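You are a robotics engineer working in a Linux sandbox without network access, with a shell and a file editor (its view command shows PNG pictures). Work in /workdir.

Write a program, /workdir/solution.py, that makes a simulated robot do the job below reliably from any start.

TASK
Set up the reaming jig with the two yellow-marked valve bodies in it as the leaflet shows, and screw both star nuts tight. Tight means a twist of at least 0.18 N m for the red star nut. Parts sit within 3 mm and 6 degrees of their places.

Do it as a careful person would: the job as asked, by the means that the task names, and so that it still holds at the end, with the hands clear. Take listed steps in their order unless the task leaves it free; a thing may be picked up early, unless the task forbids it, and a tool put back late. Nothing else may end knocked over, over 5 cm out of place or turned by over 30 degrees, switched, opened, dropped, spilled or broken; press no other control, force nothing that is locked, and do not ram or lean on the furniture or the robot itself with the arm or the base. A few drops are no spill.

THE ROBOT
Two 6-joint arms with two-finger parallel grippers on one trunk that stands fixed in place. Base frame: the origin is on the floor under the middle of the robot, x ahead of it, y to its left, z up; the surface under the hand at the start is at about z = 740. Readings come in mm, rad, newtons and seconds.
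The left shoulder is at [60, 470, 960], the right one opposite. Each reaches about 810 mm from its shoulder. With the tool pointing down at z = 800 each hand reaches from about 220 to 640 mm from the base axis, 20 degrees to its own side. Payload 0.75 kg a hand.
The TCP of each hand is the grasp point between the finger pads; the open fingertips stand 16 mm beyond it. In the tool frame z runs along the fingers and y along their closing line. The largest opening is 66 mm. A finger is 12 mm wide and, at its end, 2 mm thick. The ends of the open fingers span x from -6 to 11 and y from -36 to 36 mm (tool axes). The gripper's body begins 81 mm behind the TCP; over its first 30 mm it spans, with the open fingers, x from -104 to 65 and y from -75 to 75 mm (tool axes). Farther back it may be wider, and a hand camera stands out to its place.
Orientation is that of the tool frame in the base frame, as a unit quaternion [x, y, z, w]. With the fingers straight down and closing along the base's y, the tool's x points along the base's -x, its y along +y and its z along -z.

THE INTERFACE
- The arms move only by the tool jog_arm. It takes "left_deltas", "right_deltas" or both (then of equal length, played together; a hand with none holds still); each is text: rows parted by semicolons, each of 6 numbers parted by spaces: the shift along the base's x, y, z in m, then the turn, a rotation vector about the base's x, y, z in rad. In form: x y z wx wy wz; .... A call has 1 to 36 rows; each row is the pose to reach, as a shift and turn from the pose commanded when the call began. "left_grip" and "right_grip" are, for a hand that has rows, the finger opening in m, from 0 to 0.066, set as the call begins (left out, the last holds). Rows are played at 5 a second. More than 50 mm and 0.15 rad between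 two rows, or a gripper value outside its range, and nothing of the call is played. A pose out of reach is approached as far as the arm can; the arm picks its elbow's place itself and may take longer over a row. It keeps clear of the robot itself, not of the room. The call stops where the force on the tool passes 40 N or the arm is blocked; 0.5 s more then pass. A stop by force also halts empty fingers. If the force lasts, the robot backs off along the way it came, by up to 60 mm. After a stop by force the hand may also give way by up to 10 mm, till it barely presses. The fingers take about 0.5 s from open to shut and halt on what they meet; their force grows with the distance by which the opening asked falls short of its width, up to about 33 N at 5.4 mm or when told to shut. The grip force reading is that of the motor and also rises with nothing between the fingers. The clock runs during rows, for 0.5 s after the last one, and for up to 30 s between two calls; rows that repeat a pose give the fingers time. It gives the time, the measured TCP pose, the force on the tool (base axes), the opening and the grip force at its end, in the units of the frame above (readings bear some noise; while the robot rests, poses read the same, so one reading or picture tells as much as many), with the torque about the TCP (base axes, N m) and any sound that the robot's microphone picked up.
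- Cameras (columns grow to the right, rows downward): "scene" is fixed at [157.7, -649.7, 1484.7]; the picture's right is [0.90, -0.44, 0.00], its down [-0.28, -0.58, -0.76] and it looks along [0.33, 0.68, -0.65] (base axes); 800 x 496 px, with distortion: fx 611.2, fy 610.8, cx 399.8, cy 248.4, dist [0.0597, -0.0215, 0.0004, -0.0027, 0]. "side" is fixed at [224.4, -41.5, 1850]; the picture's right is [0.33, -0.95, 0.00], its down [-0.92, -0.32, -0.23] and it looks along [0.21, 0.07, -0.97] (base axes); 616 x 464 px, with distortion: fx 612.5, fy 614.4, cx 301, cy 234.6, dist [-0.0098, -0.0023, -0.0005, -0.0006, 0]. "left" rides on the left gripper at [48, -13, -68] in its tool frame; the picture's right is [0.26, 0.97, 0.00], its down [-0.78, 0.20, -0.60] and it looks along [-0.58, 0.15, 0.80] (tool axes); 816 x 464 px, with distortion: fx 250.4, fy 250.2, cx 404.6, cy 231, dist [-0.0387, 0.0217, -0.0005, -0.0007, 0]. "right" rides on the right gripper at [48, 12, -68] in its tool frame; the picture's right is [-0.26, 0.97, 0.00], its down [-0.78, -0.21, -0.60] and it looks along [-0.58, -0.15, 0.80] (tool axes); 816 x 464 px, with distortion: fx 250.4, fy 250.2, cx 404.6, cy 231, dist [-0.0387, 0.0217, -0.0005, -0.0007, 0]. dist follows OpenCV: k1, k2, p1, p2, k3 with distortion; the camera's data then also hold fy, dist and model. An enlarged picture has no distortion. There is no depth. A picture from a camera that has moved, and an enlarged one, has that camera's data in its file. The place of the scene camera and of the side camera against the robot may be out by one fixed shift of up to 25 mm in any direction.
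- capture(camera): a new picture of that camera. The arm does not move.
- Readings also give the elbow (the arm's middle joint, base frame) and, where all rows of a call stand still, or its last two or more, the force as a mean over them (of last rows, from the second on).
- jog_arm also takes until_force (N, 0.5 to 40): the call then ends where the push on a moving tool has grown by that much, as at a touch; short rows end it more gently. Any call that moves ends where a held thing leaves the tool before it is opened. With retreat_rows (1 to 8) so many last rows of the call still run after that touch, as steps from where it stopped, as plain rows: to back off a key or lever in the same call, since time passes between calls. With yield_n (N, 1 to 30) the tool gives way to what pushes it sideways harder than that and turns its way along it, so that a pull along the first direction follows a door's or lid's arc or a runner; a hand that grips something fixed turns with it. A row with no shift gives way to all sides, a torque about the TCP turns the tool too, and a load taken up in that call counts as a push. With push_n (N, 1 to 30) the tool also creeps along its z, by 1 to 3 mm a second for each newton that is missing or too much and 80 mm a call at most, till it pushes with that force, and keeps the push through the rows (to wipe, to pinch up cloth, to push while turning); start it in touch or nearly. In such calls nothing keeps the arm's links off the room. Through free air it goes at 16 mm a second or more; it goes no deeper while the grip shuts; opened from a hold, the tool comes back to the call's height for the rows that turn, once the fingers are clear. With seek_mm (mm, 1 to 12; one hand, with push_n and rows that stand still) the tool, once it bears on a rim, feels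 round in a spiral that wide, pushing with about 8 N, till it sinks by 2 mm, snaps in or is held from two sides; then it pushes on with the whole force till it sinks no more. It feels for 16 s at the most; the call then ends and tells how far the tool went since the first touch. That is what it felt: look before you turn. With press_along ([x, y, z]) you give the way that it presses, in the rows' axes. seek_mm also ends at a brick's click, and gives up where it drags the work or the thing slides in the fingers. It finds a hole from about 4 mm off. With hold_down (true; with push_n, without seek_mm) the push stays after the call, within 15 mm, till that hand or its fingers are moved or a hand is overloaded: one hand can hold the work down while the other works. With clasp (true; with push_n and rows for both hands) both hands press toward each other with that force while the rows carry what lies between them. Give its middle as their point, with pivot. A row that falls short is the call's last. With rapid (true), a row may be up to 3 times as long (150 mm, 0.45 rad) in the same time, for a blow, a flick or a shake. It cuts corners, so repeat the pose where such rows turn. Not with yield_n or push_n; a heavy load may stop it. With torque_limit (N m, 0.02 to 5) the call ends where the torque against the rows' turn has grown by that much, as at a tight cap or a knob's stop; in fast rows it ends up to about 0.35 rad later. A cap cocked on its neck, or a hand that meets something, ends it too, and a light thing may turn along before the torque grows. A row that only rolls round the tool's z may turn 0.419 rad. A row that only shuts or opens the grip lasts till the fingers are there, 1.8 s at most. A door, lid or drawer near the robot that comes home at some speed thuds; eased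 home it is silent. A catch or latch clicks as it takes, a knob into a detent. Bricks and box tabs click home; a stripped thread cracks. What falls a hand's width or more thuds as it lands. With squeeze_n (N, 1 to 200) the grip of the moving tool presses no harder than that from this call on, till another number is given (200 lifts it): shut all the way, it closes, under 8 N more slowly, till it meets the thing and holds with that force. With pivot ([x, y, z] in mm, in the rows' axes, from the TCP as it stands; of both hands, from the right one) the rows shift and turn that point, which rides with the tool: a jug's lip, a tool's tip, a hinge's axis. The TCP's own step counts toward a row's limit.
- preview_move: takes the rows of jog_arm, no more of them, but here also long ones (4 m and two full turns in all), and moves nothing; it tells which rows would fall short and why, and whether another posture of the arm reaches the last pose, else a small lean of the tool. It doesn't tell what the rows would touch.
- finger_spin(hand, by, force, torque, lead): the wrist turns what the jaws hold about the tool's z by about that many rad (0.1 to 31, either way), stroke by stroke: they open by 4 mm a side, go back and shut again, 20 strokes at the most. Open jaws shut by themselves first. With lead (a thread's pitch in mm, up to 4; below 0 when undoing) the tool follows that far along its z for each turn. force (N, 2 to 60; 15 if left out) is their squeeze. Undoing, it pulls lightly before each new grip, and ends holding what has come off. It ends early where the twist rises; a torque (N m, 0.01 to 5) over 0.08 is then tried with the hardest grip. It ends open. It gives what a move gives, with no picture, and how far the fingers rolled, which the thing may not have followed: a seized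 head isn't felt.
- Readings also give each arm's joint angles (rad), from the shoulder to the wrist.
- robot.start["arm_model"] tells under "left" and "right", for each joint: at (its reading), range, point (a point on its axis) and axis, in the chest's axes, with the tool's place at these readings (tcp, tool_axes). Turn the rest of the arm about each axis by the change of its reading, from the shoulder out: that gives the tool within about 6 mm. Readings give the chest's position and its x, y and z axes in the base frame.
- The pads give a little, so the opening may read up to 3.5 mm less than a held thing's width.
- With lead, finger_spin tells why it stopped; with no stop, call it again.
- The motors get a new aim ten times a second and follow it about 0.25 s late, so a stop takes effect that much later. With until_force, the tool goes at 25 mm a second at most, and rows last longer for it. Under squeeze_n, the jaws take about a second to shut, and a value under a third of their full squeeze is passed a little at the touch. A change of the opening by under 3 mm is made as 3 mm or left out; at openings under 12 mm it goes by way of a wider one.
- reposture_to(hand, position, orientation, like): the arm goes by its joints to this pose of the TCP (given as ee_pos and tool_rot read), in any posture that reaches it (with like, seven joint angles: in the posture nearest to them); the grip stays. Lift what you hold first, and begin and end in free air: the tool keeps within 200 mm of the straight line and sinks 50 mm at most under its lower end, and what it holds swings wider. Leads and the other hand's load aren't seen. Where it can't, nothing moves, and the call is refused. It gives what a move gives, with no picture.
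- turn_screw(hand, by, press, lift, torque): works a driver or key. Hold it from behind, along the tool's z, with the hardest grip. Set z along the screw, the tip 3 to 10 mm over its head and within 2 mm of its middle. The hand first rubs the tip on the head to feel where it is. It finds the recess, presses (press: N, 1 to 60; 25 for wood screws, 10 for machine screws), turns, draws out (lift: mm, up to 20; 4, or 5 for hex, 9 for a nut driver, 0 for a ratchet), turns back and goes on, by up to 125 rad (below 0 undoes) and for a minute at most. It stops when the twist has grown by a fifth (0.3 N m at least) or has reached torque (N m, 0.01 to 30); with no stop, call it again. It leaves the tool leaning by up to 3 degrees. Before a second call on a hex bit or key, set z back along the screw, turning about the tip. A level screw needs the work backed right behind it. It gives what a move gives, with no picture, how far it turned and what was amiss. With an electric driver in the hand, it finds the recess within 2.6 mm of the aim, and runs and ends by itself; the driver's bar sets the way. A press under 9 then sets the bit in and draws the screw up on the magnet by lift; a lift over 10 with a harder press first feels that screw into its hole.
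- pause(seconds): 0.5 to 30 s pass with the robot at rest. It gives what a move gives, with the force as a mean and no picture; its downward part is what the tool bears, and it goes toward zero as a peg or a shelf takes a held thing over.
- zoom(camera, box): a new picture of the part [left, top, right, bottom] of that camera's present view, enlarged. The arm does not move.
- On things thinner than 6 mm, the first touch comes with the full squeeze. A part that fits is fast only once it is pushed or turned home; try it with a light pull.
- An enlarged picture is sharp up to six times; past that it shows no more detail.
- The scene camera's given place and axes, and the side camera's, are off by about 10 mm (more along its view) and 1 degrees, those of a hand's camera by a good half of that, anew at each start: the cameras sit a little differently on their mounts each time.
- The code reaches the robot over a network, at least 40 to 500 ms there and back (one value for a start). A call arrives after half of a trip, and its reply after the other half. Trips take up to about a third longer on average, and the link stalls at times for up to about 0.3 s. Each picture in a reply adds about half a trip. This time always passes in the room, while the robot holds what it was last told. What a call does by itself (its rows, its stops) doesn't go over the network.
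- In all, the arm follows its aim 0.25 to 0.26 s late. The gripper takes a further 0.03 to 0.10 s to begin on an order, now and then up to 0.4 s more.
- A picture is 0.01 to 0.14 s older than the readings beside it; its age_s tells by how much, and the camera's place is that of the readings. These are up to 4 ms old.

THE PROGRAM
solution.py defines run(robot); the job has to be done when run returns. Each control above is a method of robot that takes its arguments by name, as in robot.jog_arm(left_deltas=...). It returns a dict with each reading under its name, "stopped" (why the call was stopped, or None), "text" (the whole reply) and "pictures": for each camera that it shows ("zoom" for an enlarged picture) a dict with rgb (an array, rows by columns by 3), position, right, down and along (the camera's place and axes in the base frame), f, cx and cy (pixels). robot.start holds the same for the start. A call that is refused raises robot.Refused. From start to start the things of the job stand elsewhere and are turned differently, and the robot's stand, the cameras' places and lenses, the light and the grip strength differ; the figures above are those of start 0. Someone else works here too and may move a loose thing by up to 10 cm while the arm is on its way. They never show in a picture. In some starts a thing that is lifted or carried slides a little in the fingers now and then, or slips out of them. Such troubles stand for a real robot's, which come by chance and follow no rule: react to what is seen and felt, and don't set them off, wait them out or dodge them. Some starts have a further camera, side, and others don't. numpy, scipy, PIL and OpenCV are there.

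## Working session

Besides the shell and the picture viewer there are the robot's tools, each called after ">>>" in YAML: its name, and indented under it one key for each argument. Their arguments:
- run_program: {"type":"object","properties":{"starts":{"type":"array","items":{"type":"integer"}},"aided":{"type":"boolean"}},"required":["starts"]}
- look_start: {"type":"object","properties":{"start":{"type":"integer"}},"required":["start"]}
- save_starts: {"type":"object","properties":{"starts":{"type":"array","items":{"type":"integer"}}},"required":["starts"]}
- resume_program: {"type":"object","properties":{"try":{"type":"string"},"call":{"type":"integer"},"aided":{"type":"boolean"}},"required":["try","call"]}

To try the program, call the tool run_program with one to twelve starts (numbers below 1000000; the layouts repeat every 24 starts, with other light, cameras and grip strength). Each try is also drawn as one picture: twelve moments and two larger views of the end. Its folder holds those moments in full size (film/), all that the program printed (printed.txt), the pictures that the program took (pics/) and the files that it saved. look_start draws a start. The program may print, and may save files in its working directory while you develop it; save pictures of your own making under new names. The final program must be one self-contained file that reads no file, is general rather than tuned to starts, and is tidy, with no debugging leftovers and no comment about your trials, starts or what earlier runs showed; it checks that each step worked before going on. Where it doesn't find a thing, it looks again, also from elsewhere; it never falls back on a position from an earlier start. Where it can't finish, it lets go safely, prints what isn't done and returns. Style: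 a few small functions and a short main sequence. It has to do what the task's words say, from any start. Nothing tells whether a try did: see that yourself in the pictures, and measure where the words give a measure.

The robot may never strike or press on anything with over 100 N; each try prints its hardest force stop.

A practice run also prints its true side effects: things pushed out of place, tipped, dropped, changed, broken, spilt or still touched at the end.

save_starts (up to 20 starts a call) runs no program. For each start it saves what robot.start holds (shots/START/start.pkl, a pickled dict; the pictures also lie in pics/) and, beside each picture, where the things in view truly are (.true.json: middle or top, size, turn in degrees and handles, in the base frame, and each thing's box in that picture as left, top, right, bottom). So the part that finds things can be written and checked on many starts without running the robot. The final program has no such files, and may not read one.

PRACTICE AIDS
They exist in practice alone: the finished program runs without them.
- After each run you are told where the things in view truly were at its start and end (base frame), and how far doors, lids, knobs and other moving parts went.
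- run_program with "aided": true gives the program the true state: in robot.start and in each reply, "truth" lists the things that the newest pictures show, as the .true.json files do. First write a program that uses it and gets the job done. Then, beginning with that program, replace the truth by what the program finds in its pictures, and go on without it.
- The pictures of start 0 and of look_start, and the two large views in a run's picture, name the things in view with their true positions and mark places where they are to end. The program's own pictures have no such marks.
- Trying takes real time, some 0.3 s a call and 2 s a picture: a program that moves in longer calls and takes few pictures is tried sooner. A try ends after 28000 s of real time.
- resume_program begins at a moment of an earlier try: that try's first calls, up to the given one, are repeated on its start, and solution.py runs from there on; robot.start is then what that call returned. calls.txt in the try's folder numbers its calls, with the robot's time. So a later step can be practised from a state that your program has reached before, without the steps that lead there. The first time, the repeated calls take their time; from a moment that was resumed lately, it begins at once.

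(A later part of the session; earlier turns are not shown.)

>>> run_program:
  starts: [0]

```text
start 0: the program ran to its end; ended at 3 s after 16 calls; force stops 0; side effects: none; picture: runs/003_start0/film.png
truly, at the start (base frame, mm): black vee block middle [440.0, 266.0, 753.0], turned -36.0 degrees; black vee block middle [339.0, 455.0, 753.0], turned -50.0 degrees; black vee block middle [586.0, 361.0, 753.0], turned -173.0 degrees; black vee block middle [396.0, 320.0, 753.0], turned -159.0 degrees; black vee block middle [584.0, 189.0, 753.0], turned -132.0 degrees; black vee block middle [559.0, 239.0, 753.0], turned -32.0 degrees; blue bridge plate middle [321.0, 114.0, 746.0], turned 66.0 degrees; yellow-marked valve body middle [676.0, -318.0, 765.0], turned -8.0 degrees; guide pillar middle [510.0, 345.0, 789.0], turned -90.0 degrees; knurled guide bush middle [519.0, -195.0, 751.0], turned 137.0 degrees; thick brass washer middle [404.0, -147.0, 744.0], turned 130.0 degrees; yellow-marked valve body middle [589.0, -61.0, 765.0], turned -95.0 degrees; guide pillar middle [510.0, 295.0, 789.0], turned -90.0 degrees; knurled guide bush middle [349.0, -209.0, 751.0], turned 164.0 degrees; thick brass washer middle [326.0, -117.0, 744.0], turned 162.0 degrees; red star nut middle [409.0, -257.0, 750.0], turned 25.0 degrees
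truly, at the end (base frame, mm): black vee block middle [440.0, 266.0, 753.0], turned -36.0 degrees; black vee block middle [339.0, 455.0, 753.0], turned -50.0 degrees; black vee block middle [586.0, 361.0, 753.0], turned -173.0 degrees; black vee block middle [396.0, 320.0, 753.0], turned -159.0 degrees; black vee block middle [584.0, 189.0, 753.0], turned -132.0 degrees; black vee block middle [559.0, 239.0, 753.0], turned -32.0 degrees; blue bridge plate middle [321.0, 114.0, 746.0], turned 66.0 degrees; yellow-marked valve body middle [676.0, -318.0, 765.0], turned -8.0 degrees; guide pillar middle [510.0, 345.0, 789.0], turned -90.0 degrees; knurled guide bush middle [519.0, -195.0, 751.0], turned 137.0 degrees; thick brass washer middle [404.0, -147.0, 744.0], turned 130.0 degrees; yellow-marked valve body middle [589.0, -61.0, 765.0], turned -95.0 degrees; guide pillar middle [510.0, 295.0, 789.0], turned -90.0 degrees; knurled guide bush middle [349.0, -209.0, 751.0], turned 164.0 degrees; thick brass washer middle [326.0, -117.0, 744.0], turned 162.0 degrees; red star nut middle [409.0, -257.0, 750.0], turned 25.0 degrees
26.9, 'cx': -971.2, 'cy': 1542.1, 'age_s': 0.043, 'rgb': (462, 616, 3)}
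6.59 times; it has an f, cx and cy of its own
{'position': array([ 224.4,  -41.5, 1850. ]), 'right': array([ 0.3257, -0.9455,  0.    ]), 'down': array([-0.9207, -0.3171, -0.2274]), 'along': array([ 0.215 ,  0.0741, -0.9738]), 'f': 4036.4, 'cx': -973.9, 'cy': 1248.4, 'age_s': 0.045, 'rgb': (462, 616, 3)}
5.13 times; it has an f, cx and cy of its own
{'position': array([ 224.4,  -41.5, 1850. ]), 'right': array([ 0.3257, -0.9455,  0.    ]), 'down': array([-0.9207, -0.3171, -0.2274]), 'along': array([ 0.215 ,  0.0741, -0.9738]), 'f': 3141.6, 'cx': 236.0, 'cy': 791.5, 'age_s': 0.048, 'rgb': (462, 616, 3)}
4.73 times; it has an f, cx and cy of its own
{'position': array([ 224.4,  -41.5, 1850. ]), 'right': array([ 0.3257, -0.9455,  0.    ]), 'down': array([-0.9207, -0.3171, -0.2274]), 'along': array([ 0.215 ,  0.0741, -0.9738]), 'f': 2894.2, 'cx': -279.0, 'cy': 665.2, 'age_s': 0.04, 'rgb': (462, 616, 3)}
3.24 times; it has an f, cx and cy of its own
{'position': array([ 224.4,  -41.5, 1850. ]), 'right': array([ 0.3257, -0.9455,  0.    ]), 'down': array([-0.9207, -0.3171, -0.2274]), 'along': array([ 0.215 ,  0.0741, -0.9738]), 'f': 1985.4, 'cx': 327.2, 'cy': 197.2, 'age_s': 0.019, 'rgb': (462, 616, 3)}
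2.94 times; it has an f, cx and cy of its own
{'position': array([ 157.7, -649.7, 1484.7]), 'right': array([ 0.8989, -0.4382,  0.    ]), 'down': array([-0.285 , -0.5846, -0.7596]), 'along': array([ 0.3329,  0.6827, -0.6504]), 'f': 1797.3, 'cx': 457.7, 'cy': 142.2, 'age_s': 0.04, 'rgb': (499, 800, 3)}
6.66 times; it has an f, cx and cy of its own
{'position': array([ 157.7, -649.7, 1484.7]), 'right': array([ 0.8989, -0.4382,  0.    ]), 'down': array([-0.285 , -0.5846, -0.7596]), 'along': array([ 0.3329,  0.6827, -0.6504]), 'f': 4070.1, 'cx': -133.9, 'cy': -143.8, 'age_s': 0.029, 'rgb': (499, 800, 3)}
5.55 times; it has an f, cx and cy of its own
{'position': array([ 157.7, -649.7, 1484.7]), 'right': array([ 0.8989, -0.4382,  0.    ]), 'down': array([-0.285 , -0.5846, -0.7596]), 'along': array([ 0.3329,  0.6827, -0.6504]), 'f': 3391.7, 'cx': 619.8, 'cy': 490.3, 'age_s': 0.018, 'rgb': (499, 800, 3)}
3.83 times; it has an f, cx and cy of its own
{'position': array([ 157.7, -649.7, 1484.7]), 'right': array([ 0.8989, -0.4382,  0.    ]), 'down': array([-0.285 , -0.5846, -0.7596]), 'along': array([ 0.3329,  0.6827, -0.6504]), 'f': 2338.3, 'cx': 417.2, 'cy': -421.7, 'age_s': 0.027, 'rgb': (499, 800, 3)}
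```

```bash
cd /workdir; ls -R runs/003_start0 | head -70; cat runs/003_start0/calls.txt; cat > m.py <<'E'
import cv2,sys,numpy as np
out=sys.argv[1]; nc=int(sys.argv[2]); fs=sys.argv[3:]
ims=[cv2.imread(f) for f in fs]
h=max(i.shape[0] for i in ims); w=max(i.shape[1] for i in ims)
def pad(i,f):
    o=np.zeros((h,w,3),np.uint8); o[:i.shape[0],:i.shape[1]]=i
    cv2.putText(o,f.split('/')[-1][:-4],(4,14),0,0.5,(0,255,255),1)
    return o
ims=[pad(i,f) for i,f in zip(ims,fs)]
while len(ims)%nc: ims.append(np.zeros((h,w,3),np.uint8))
cv2.imwrite(out,np.vstack([np.hstack(ims[j:j+nc]) for j in range(0,len(ims),nc)]))
E
```

```text
runs/003_start0:
calls.txt
film
film.png
pics
printed.txt
solution.py

runs/003_start0/film:
00_0s.png
01_0s.png
02_0s.png
03_0s.png
04_0s.png
05_0s.png
06_3s.png
07_3s.png
08_3s.png
09_3s.png
10_3s.png
11_3s.png

runs/003_start0/pics:
000_left.json
000_left.png
000_right.json
000_right.png
000_scene.json
000_scene.png
000_side.json
000_side.png
001_zoom.json
001_zoom.png
002_zoom.json
002_zoom.png
003_zoom.json
003_zoom.png
004_zoom.json
004_zoom.png
005_zoom.json
005_zoom.png
006_zoom.json
006_zoom.png
007_zoom.json
007_zoom.png
008_zoom.json
008_zoom.png
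009_zoom.json
009_zoom.png
010_zoom.json
010_zoom.png
011_zoom.json
011_zoom.png
012_zoom.json
012_zoom.png
013_zoom.json
013_zoom.png
014_zoom.json
014_zoom.png
015_zoom.json
015_zoom.png
016_zoom.json
016_zoom.png
1 0.1 s zoom
2 0.3 s zoom
3 0.5 s zoom
4 0.6 s zoom
5 0.8 s zoom
6 1.0 s zoom
7 1.2 s zoom
8 1.3 s zoom
9 1.5 s zoom
10 1.7 s zoom
11 1.8 s zoom
12 2.0 s zoom
13 2.2 s zoom
14 2.4 s zoom
15 2.6 s zoom
16 2.9 s zoom
```

```bash
cd /workdir; P=runs/003_start0/pics; python3 m.py view/a.png 3 $P/002_zoom.png $P/004_zoom.png $P/006_zoom.png $P/008_zoom.png $P/003_zoom.png $P/005_zoom.png $P/007_zoom.png $P/009_zoom.png $P/001_zoom.png;  python3 m.py view/b.png 2 $P/01[0-6]_zoom.png
```

```text
(no output)
```

View /workdir/view/a.png

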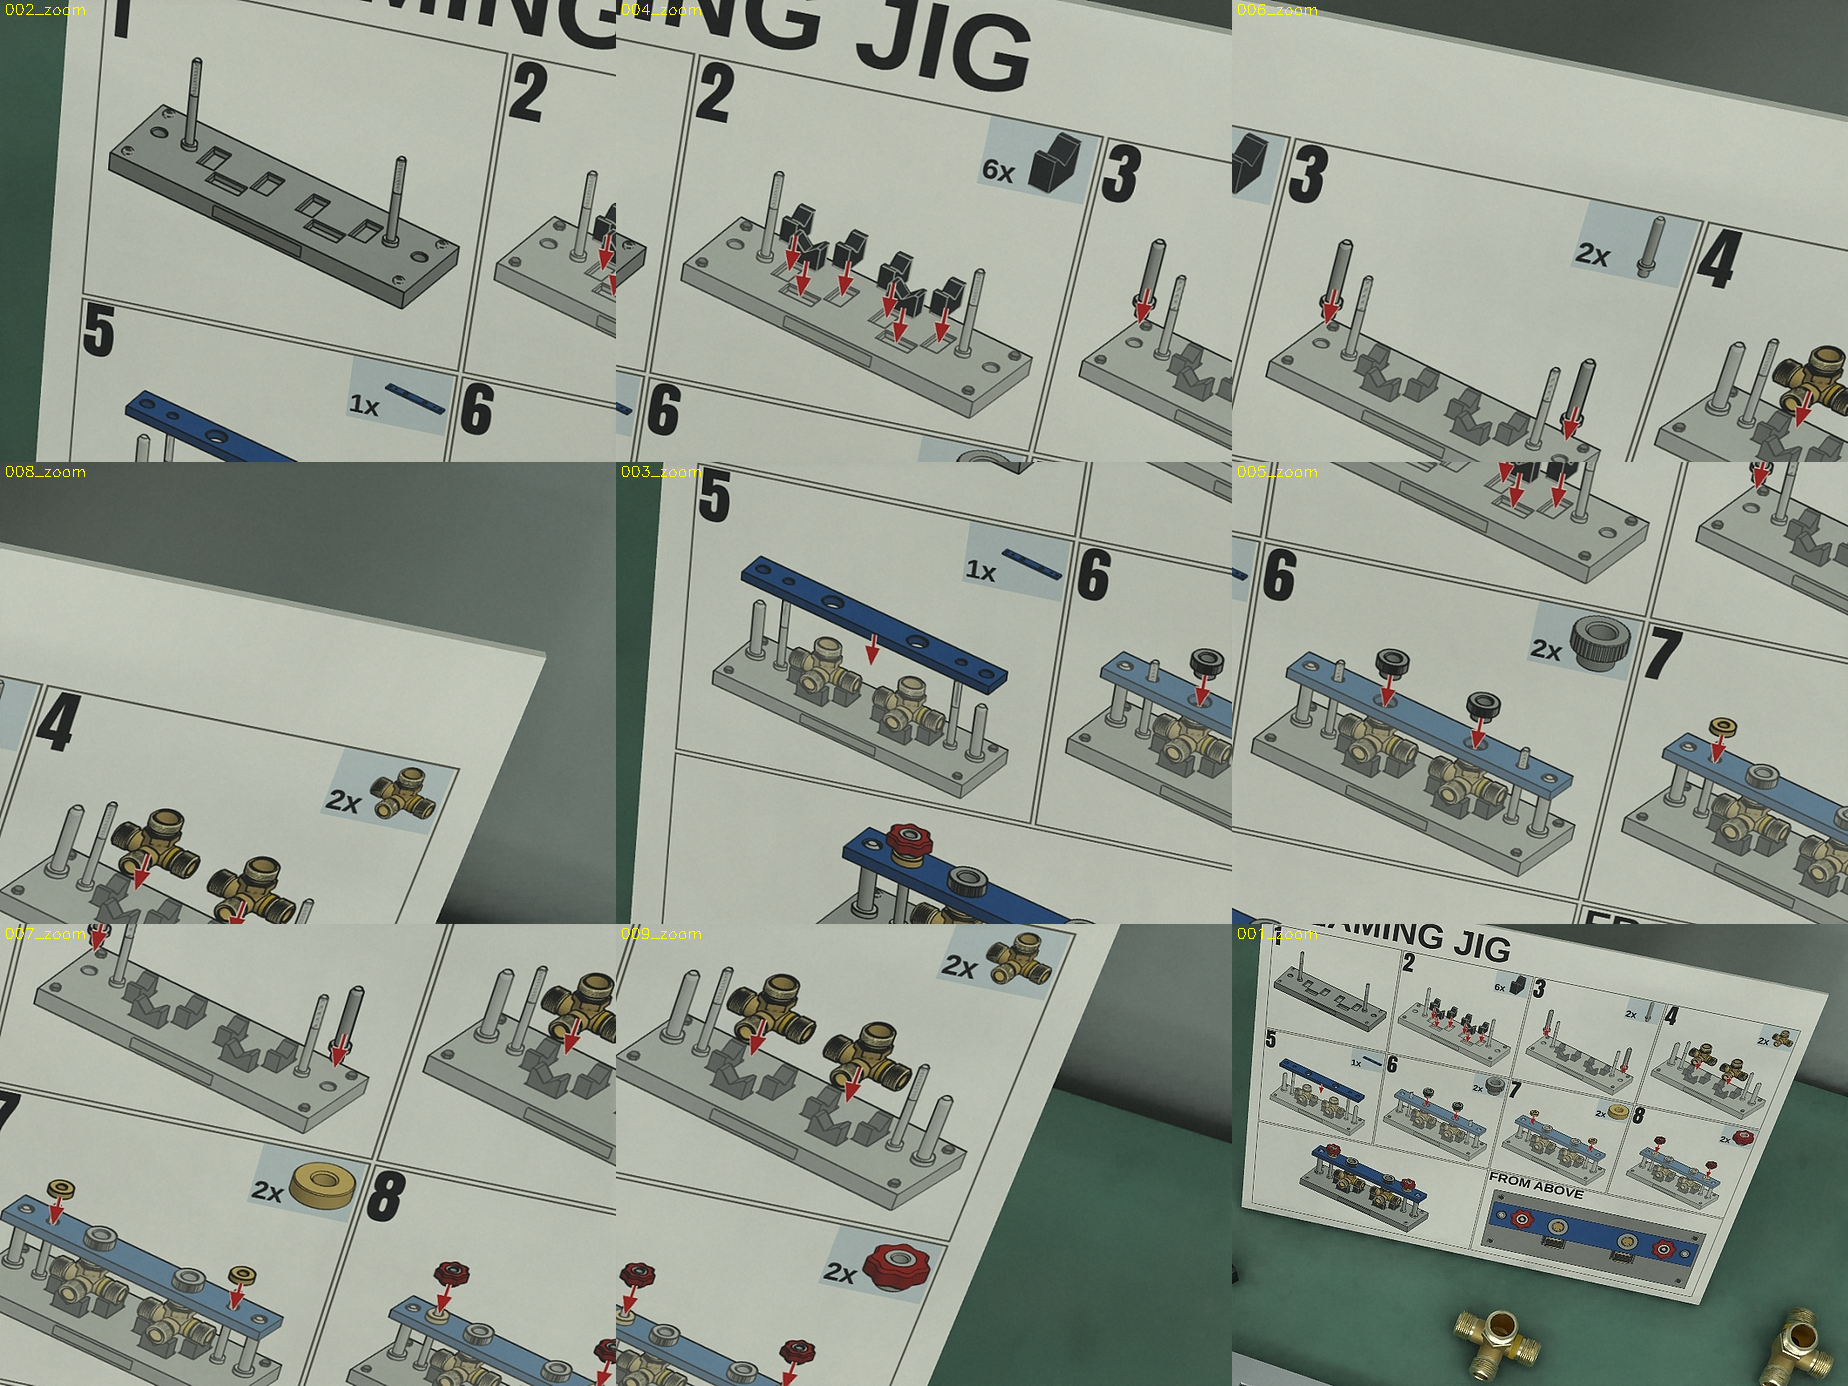

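View /workdir/view/b.png

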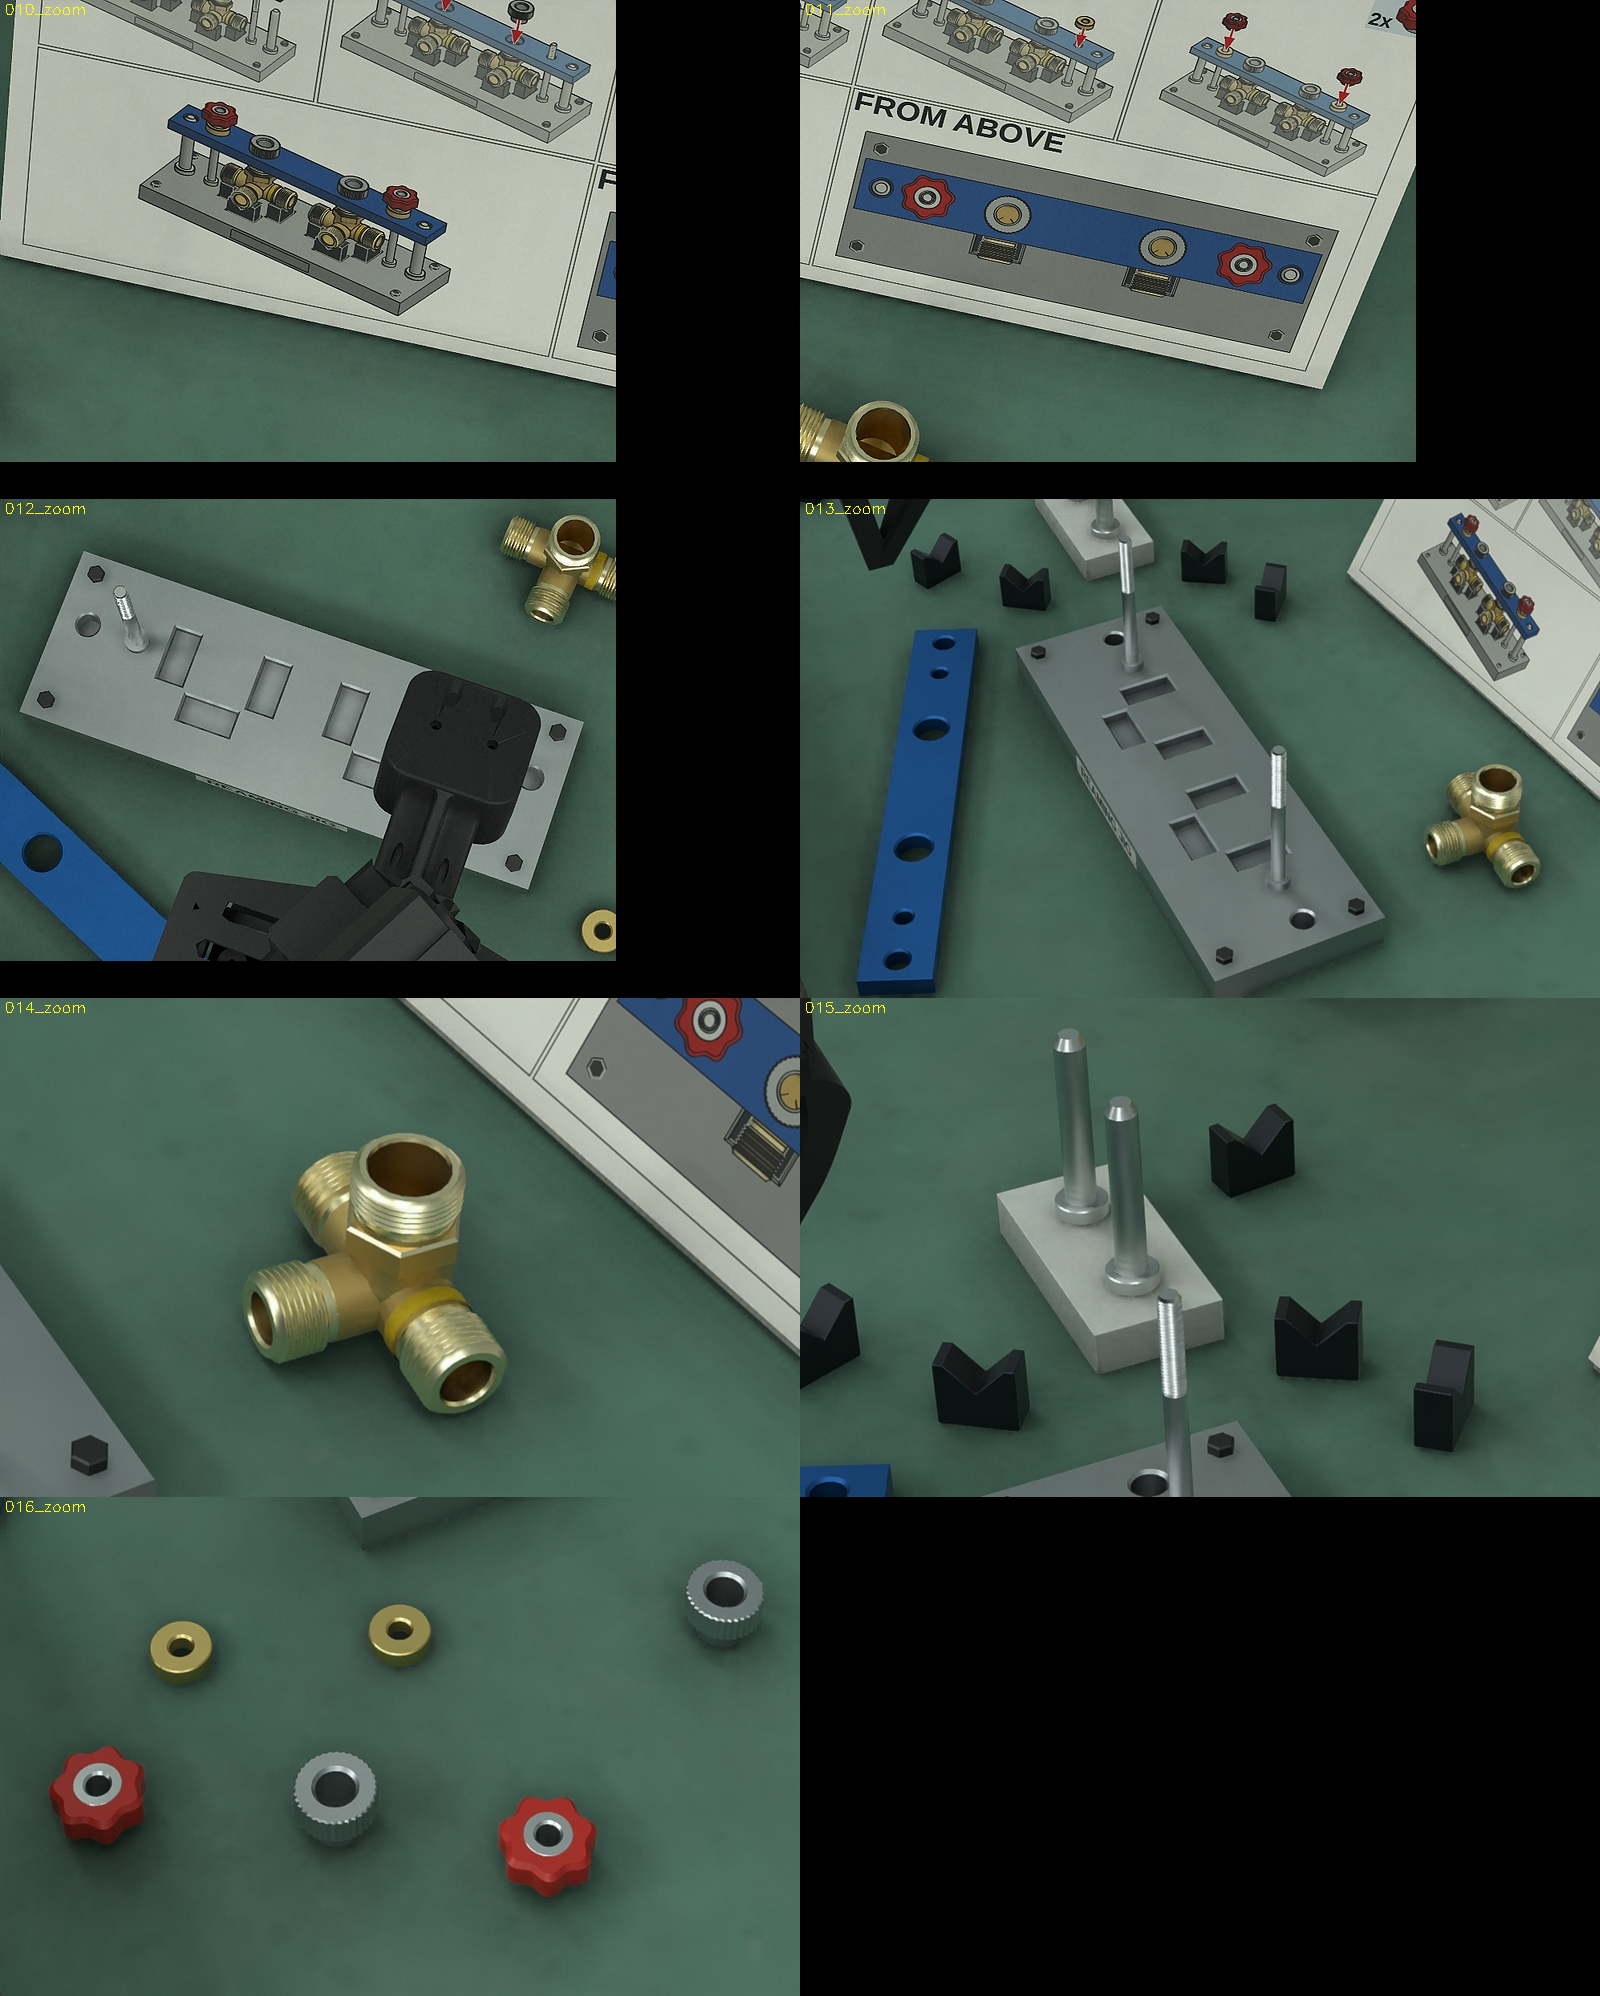

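View /workdir/view/side0.png

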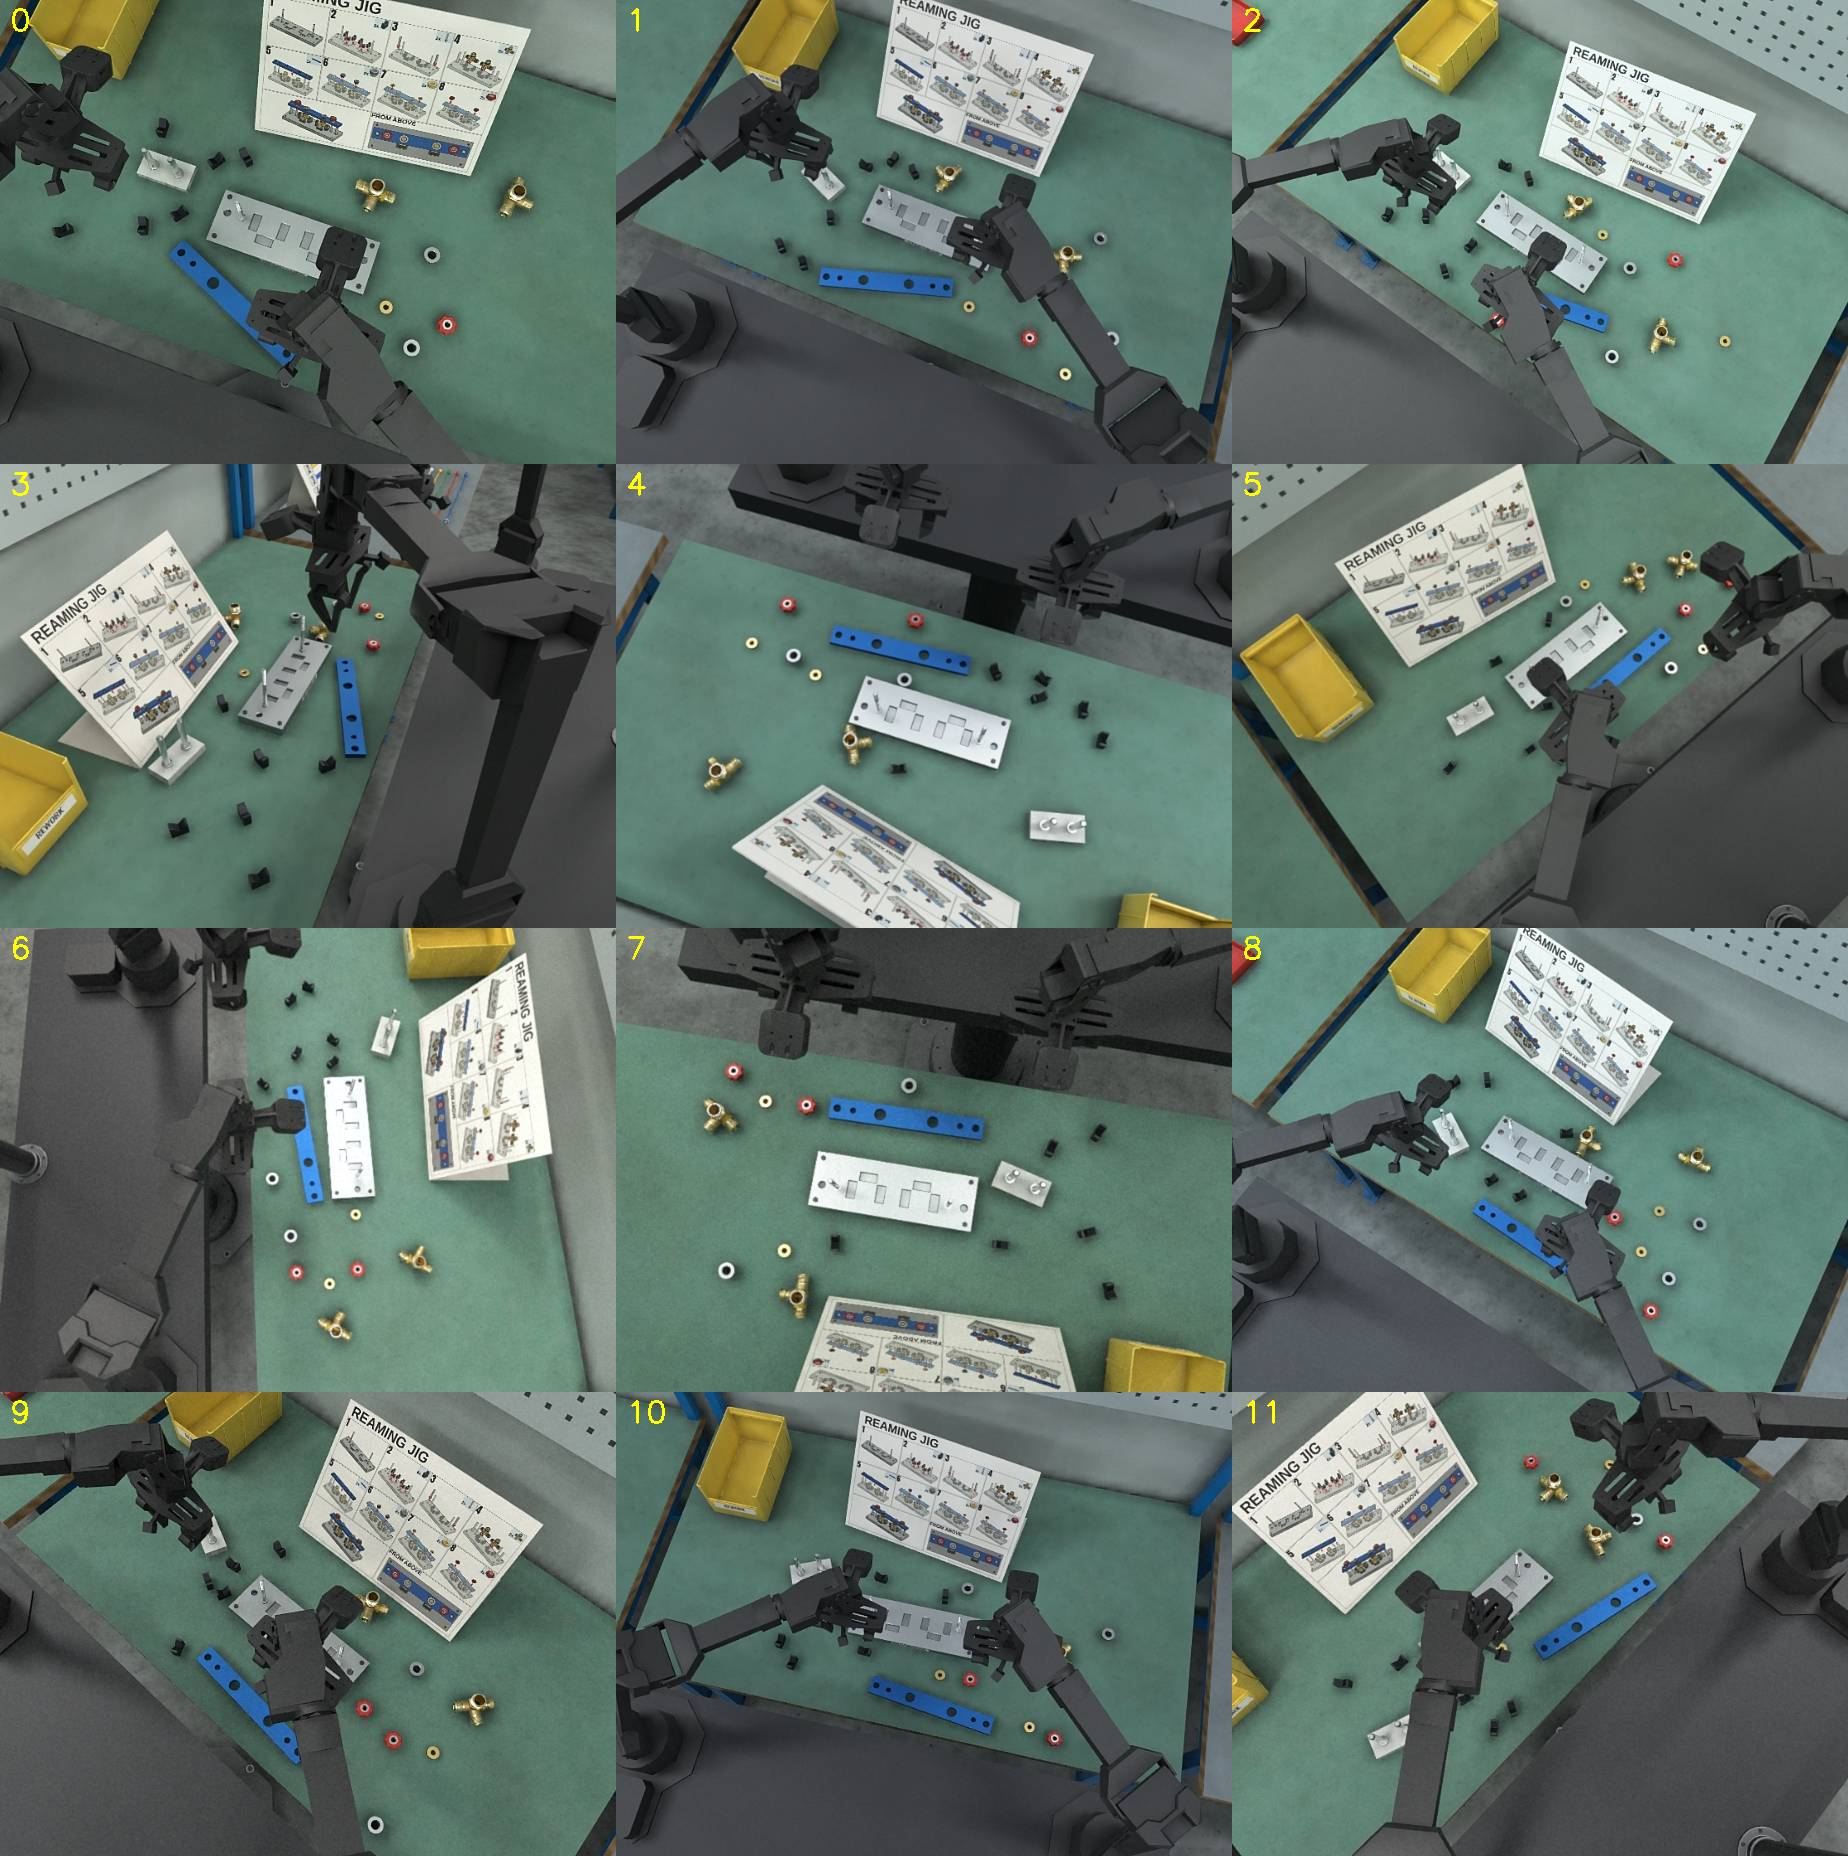

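View /workdir/view/side1.png

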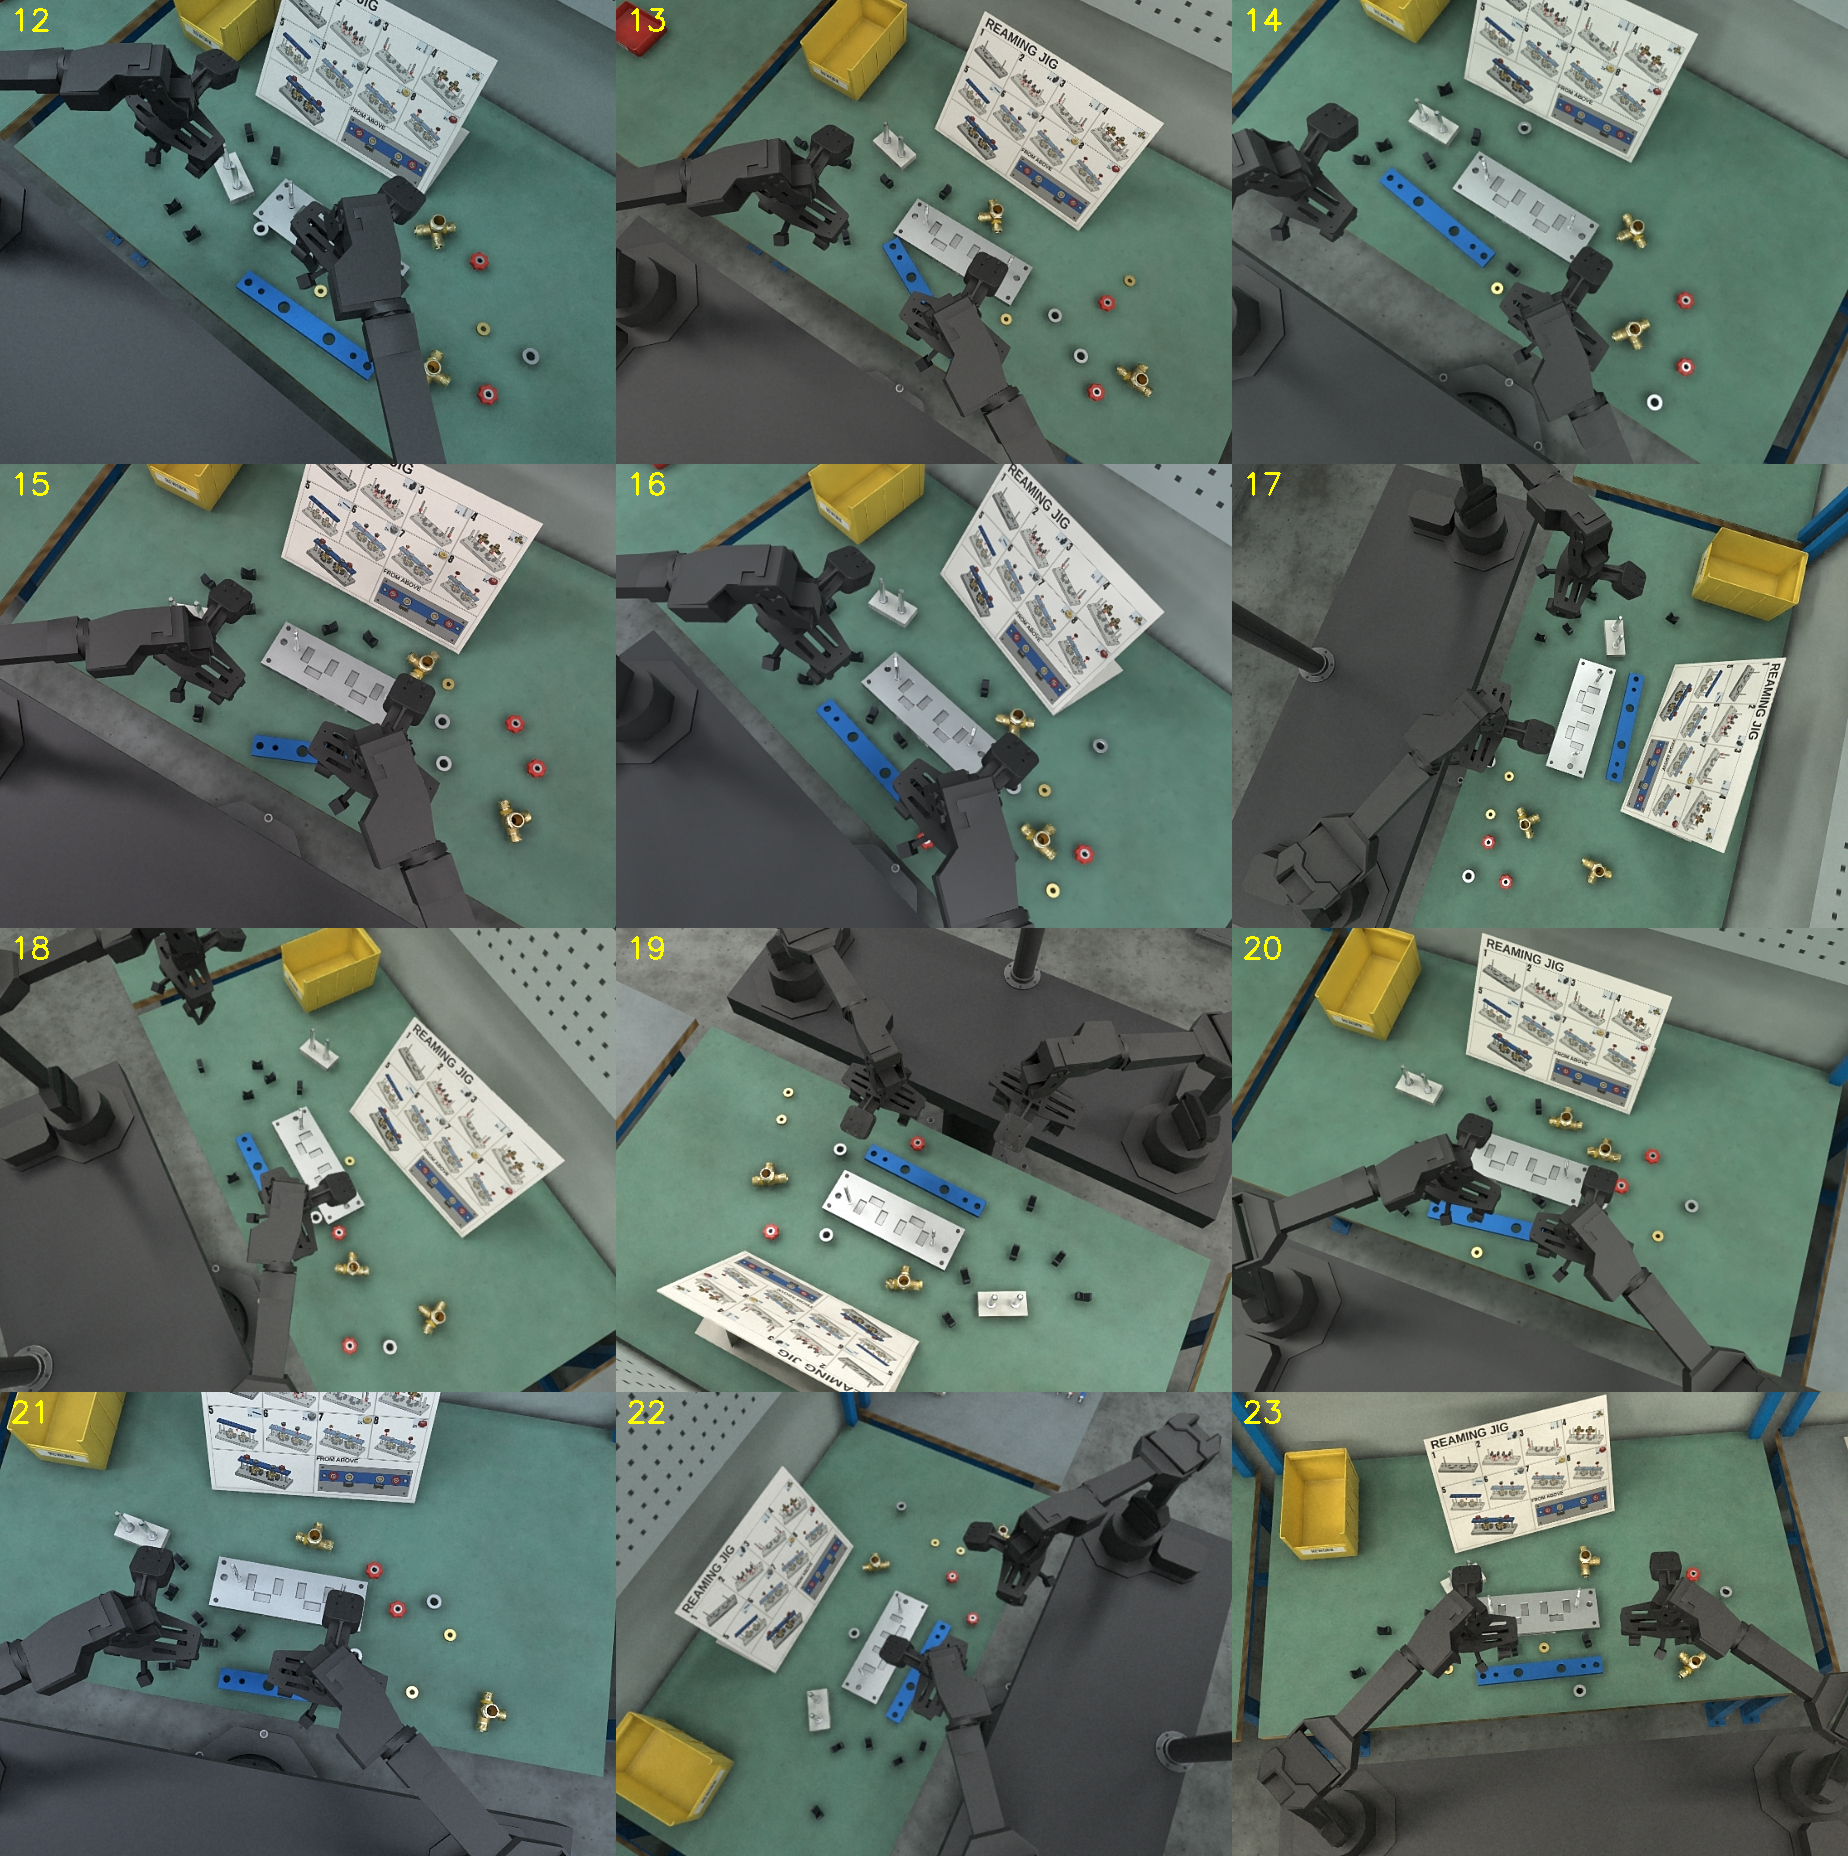

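```bash
cd /workdir; cat > solution.py <<'E'
import numpy as np, cv2, time, pickle, os
from scipy.spatial.transform import Rotation as Rot
def rows(a): return '; '.join(' '.join(f'{v:.6f}' for v in r) for r in a)
def run(robot):
    print(os.getcwd())
    t0=time.time()
    r=robot.jog_arm(left_deltas=rows([[0,0,0,0,0,0]]), right_deltas=rows([[0,0,0,0,0,0]]))
    print(r['text'], list(r['pictures']), time.time()-t0)
    print(list(r.keys()))
    def mv(d,n=1,hand='left',**k):
        d=np.array(d,float); d[:3]/=1000
        t0=time.time()
        r=robot.jog_arm(**{hand+'_deltas':rows([d*(i+1)/n for i in range(n)])},**k)
        cmd[hand]+=d[:3]*1000
        print(np.round(d[:3]*1000,1), 't',r['t'],'pos',r[hand+'_ee_pos'],'err',np.round(np.array(r[hand+'_ee_pos'])-cmd[hand],1),r[hand+'_tool_rot'],r[hand+'_wrist_force'],r['stopped'],round(time.time()-t0,2))
        return r
    cmd={h:np.array(robot.start[h+'_ee_pos'],float) for h in ('left','right')}
    mv([0,-250,0,0,0,0],6,'right')
    mv([30,-200,-180,0,0,0],8)
    r=robot.pause(seconds=1); print(r['text'])
    for ax in range(3):
        for s in [1]*6+[-1]*10+[1]*4:
            d=[0]*6; d[ax]=s; mv(d)
    r=robot.capture(camera='left'); print(r['text'])
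    r=robot.preview_move(left_deltas=rows([[0.5,0,0,0,0,0]])); print(r)
E
```

```text
(no output)
```

>>> run_program:
  starts: [0]

```text
start 0: the program ran to its end; ended at 57 s after 66 calls; force stops 0; side effects: none; picture: runs/004_start0/film.png
truly, at the start (base frame, mm): black vee block middle [440.0, 266.0, 753.0], turned -36.0 degrees; black vee block middle [339.0, 455.0, 753.0], turned -50.0 degrees; black vee block middle [586.0, 361.0, 753.0], turned -173.0 degrees; black vee block middle [396.0, 320.0, 753.0], turned -159.0 degrees; black vee block middle [584.0, 189.0, 753.0], turned -132.0 degrees; black vee block middle [559.0, 239.0, 753.0], turned -32.0 degrees; blue bridge plate middle [321.0, 114.0, 746.0], turned 66.0 degrees; yellow-marked valve body middle [676.0, -318.0, 765.0], turned -8.0 degrees; guide pillar middle [510.0, 345.0, 789.0], turned -90.0 degrees; knurled guide bush middle [519.0, -195.0, 751.0], turned 137.0 degrees; thick brass washer middle [404.0, -147.0, 744.0], turned 130.0 degrees; yellow-marked valve body middle [589.0, -61.0, 765.0], turned -95.0 degrees; guide pillar middle [510.0, 295.0, 789.0], turned -90.0 degrees; knurled guide bush middle [349.0, -209.0, 751.0], turned 164.0 degrees; thick brass washer middle [326.0, -117.0, 744.0], turned 162.0 degrees; red star nut middle [409.0, -257.0, 750.0], turned 25.0 degrees
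truly, at the end (base frame, mm): black vee block middle [440.0, 266.0, 753.0], turned -36.0 degrees; black vee block middle [339.0, 455.0, 753.0], turned -50.0 degrees; black vee block middle [586.0, 361.0, 753.0], turned -173.0 degrees; black vee block middle [396.0, 320.0, 753.0], turned -159.0 degrees; black vee block middle [584.0, 189.0, 753.0], turned -132.0 degrees; black vee block middle [559.0, 239.0, 753.0], turned -32.0 degrees; blue bridge plate middle [321.0, 114.0, 746.0], turned 66.0 degrees; yellow-marked valve body middle [676.0, -318.0, 765.0], turned -8.0 degrees; guide pillar middle [510.0, 345.0, 789.0], turned -90.0 degrees; knurled guide bush middle [519.0, -195.0, 751.0], turned 137.0 degrees; thick brass washer middle [404.0, -147.0, 744.0], turned 130.0 degrees; yellow-marked valve body middle [589.0, -61.0, 765.0], turned -95.0 degrees; guide pillar middle [510.0, 295.0, 789.0], turned -90.0 degrees; knurled guide bush middle [349.0, -209.0, 751.0], turned 164.0 degrees; thick brass washer middle [326.0, -117.0, 744.0], turned 162.0 degrees; red star nut middle [409.0, -257.0, 750.0], turned 25.0 degrees
 pos [419.6, 108.8, 893.4] err [-2.1  0.7 -6.9] [0.001, 1.0, 0.008, -0.008] [2.3, -2.6, -0.6] None 0.85
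[0. 0. 1.] t 43.0 pos [419.0, 109.4, 893.3] err [-2.7  1.3 -8. ] [0.001, 1.0, 0.009, -0.009] [0.0, -0.7, -0.4] None 0.64
[0. 0. 1.] t 43.9 pos [418.8, 109.6, 893.4] err [-2.9  1.5 -8.9] [0.001, 1.0, 0.009, -0.01] [1.3, -1.4, -1.6] None 0.65
[0. 0. 1.] t 44.7 pos [418.2, 110.0, 893.6] err [-3.5  1.9 -9.7] [0.0, 1.0, 0.01, -0.01] [-0.2, 1.4, -1.3] None 1.07
[ 0.  0. -1.] t 45.5 pos [418.3, 110.0, 893.8] err [-3.4  1.9 -8.5] [0.001, 1.0, 0.01, -0.01] [0.4, -0.1, -0.6] None 1.32
[ 0.  0. -1.] t 46.3 pos [418.4, 110.0, 894.0] err [-3.3  1.9 -7.3] [0.001, 1.0, 0.01, -0.01] [0.2, -0.7, 0.0] None 0.84
[ 0.  0. -1.] t 47.2 pos [419.1, 109.4, 893.9] err [-2.6  1.3 -6.4] [0.001, 1.0, 0.009, -0.009] [3.4, -3.4, 0.9] None 0.94
[ 0.  0. -1.] t 48.0 pos [419.1, 109.4, 893.9] err [-2.6  1.3 -5.4] [0.001, 1.0, 0.009, -0.009] [-0.1, -1.2, 0.7] None 1.14
[ 0.  0. -1.] t 48.9 pos [419.2, 109.4, 893.9] err [-2.5  1.3 -4.4] [0.001, 1.0, 0.009, -0.009] [1.3, -0.4, -0.3] None 1.15
[ 0.  0. -1.] t 49.7 pos [419.4, 109.3, 893.8] err [-2.3  1.2 -3.5] [0.0, 1.0, 0.008, -0.009] [0.7, -0.6, 1.2] None 1.09
[ 0.  0. -1.] t 50.5 pos [419.6, 109.1, 893.7] err [-2.1  1.  -2.6] [0.0, 1.0, 0.007, -0.008] [1.1, -1.5, 1.2] None 1.04
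[ 0.  0. -1.] t 51.3 pos [420.0, 108.7, 893.6] err [-1.7  0.6 -1.7] [0.0, 1.0, 0.006, -0.006] [0.7, -2.0, 1.2] None 1.78
[ 0.  0. -1.] t 52.2 pos [419.9, 109.0, 892.0] err [-1.8  0.9 -2.3] [0.0, 1.0, 0.006, -0.006] [2.2, -2.5, 1.1] None 0.73
[ 0.  0. -1.] t 53.0 pos [419.7, 109.1, 890.9] err [-2.   1.  -2.4] [0.0, 1.0, 0.005, -0.006] [2.4, -2.5, 1.2] None 0.61
[0. 0. 1.] t 53.8 pos [419.7, 109.2, 890.7] err [-2.   1.1 -3.6] [0.0, 1.0, 0.006, -0.006] [2.4, -2.9, 0.7] None 0.96
[0. 0. 1.] t 54.6 pos [419.3, 109.6, 890.7] err [-2.4  1.5 -4.6] [0.0, 1.0, 0.007, -0.007] [-1.5, 1.6, -0.7] None 1.04
[0. 0. 1.] t 55.5 pos [419.0, 109.8, 890.8] err [-2.7  1.7 -5.5] [0.0, 1.0, 0.008, -0.008] [-1.2, 1.5, -1.5] None 1.01
[0. 0. 1.] t 56.3 pos [418.3, 110.5, 890.8] err [-3.4  2.4 -6.5] [0.0, 1.0, 0.009, -0.01] [-2.2, 3.4, -2.1] None 0.8
taken
{'stopped': None, 'text': 'left hand would fall short: row 1 (row 1: the arm is stretched; short by 395.0 mm and 0.0 rad; no clear posture reaches the last pose from here)', 'left hand would fall short': 'row 1 (row 1: the arm is stretched; short by 395.0 mm and 0.0 rad; no clear posture reaches the last pose from here)', 'pictures': {}}
```

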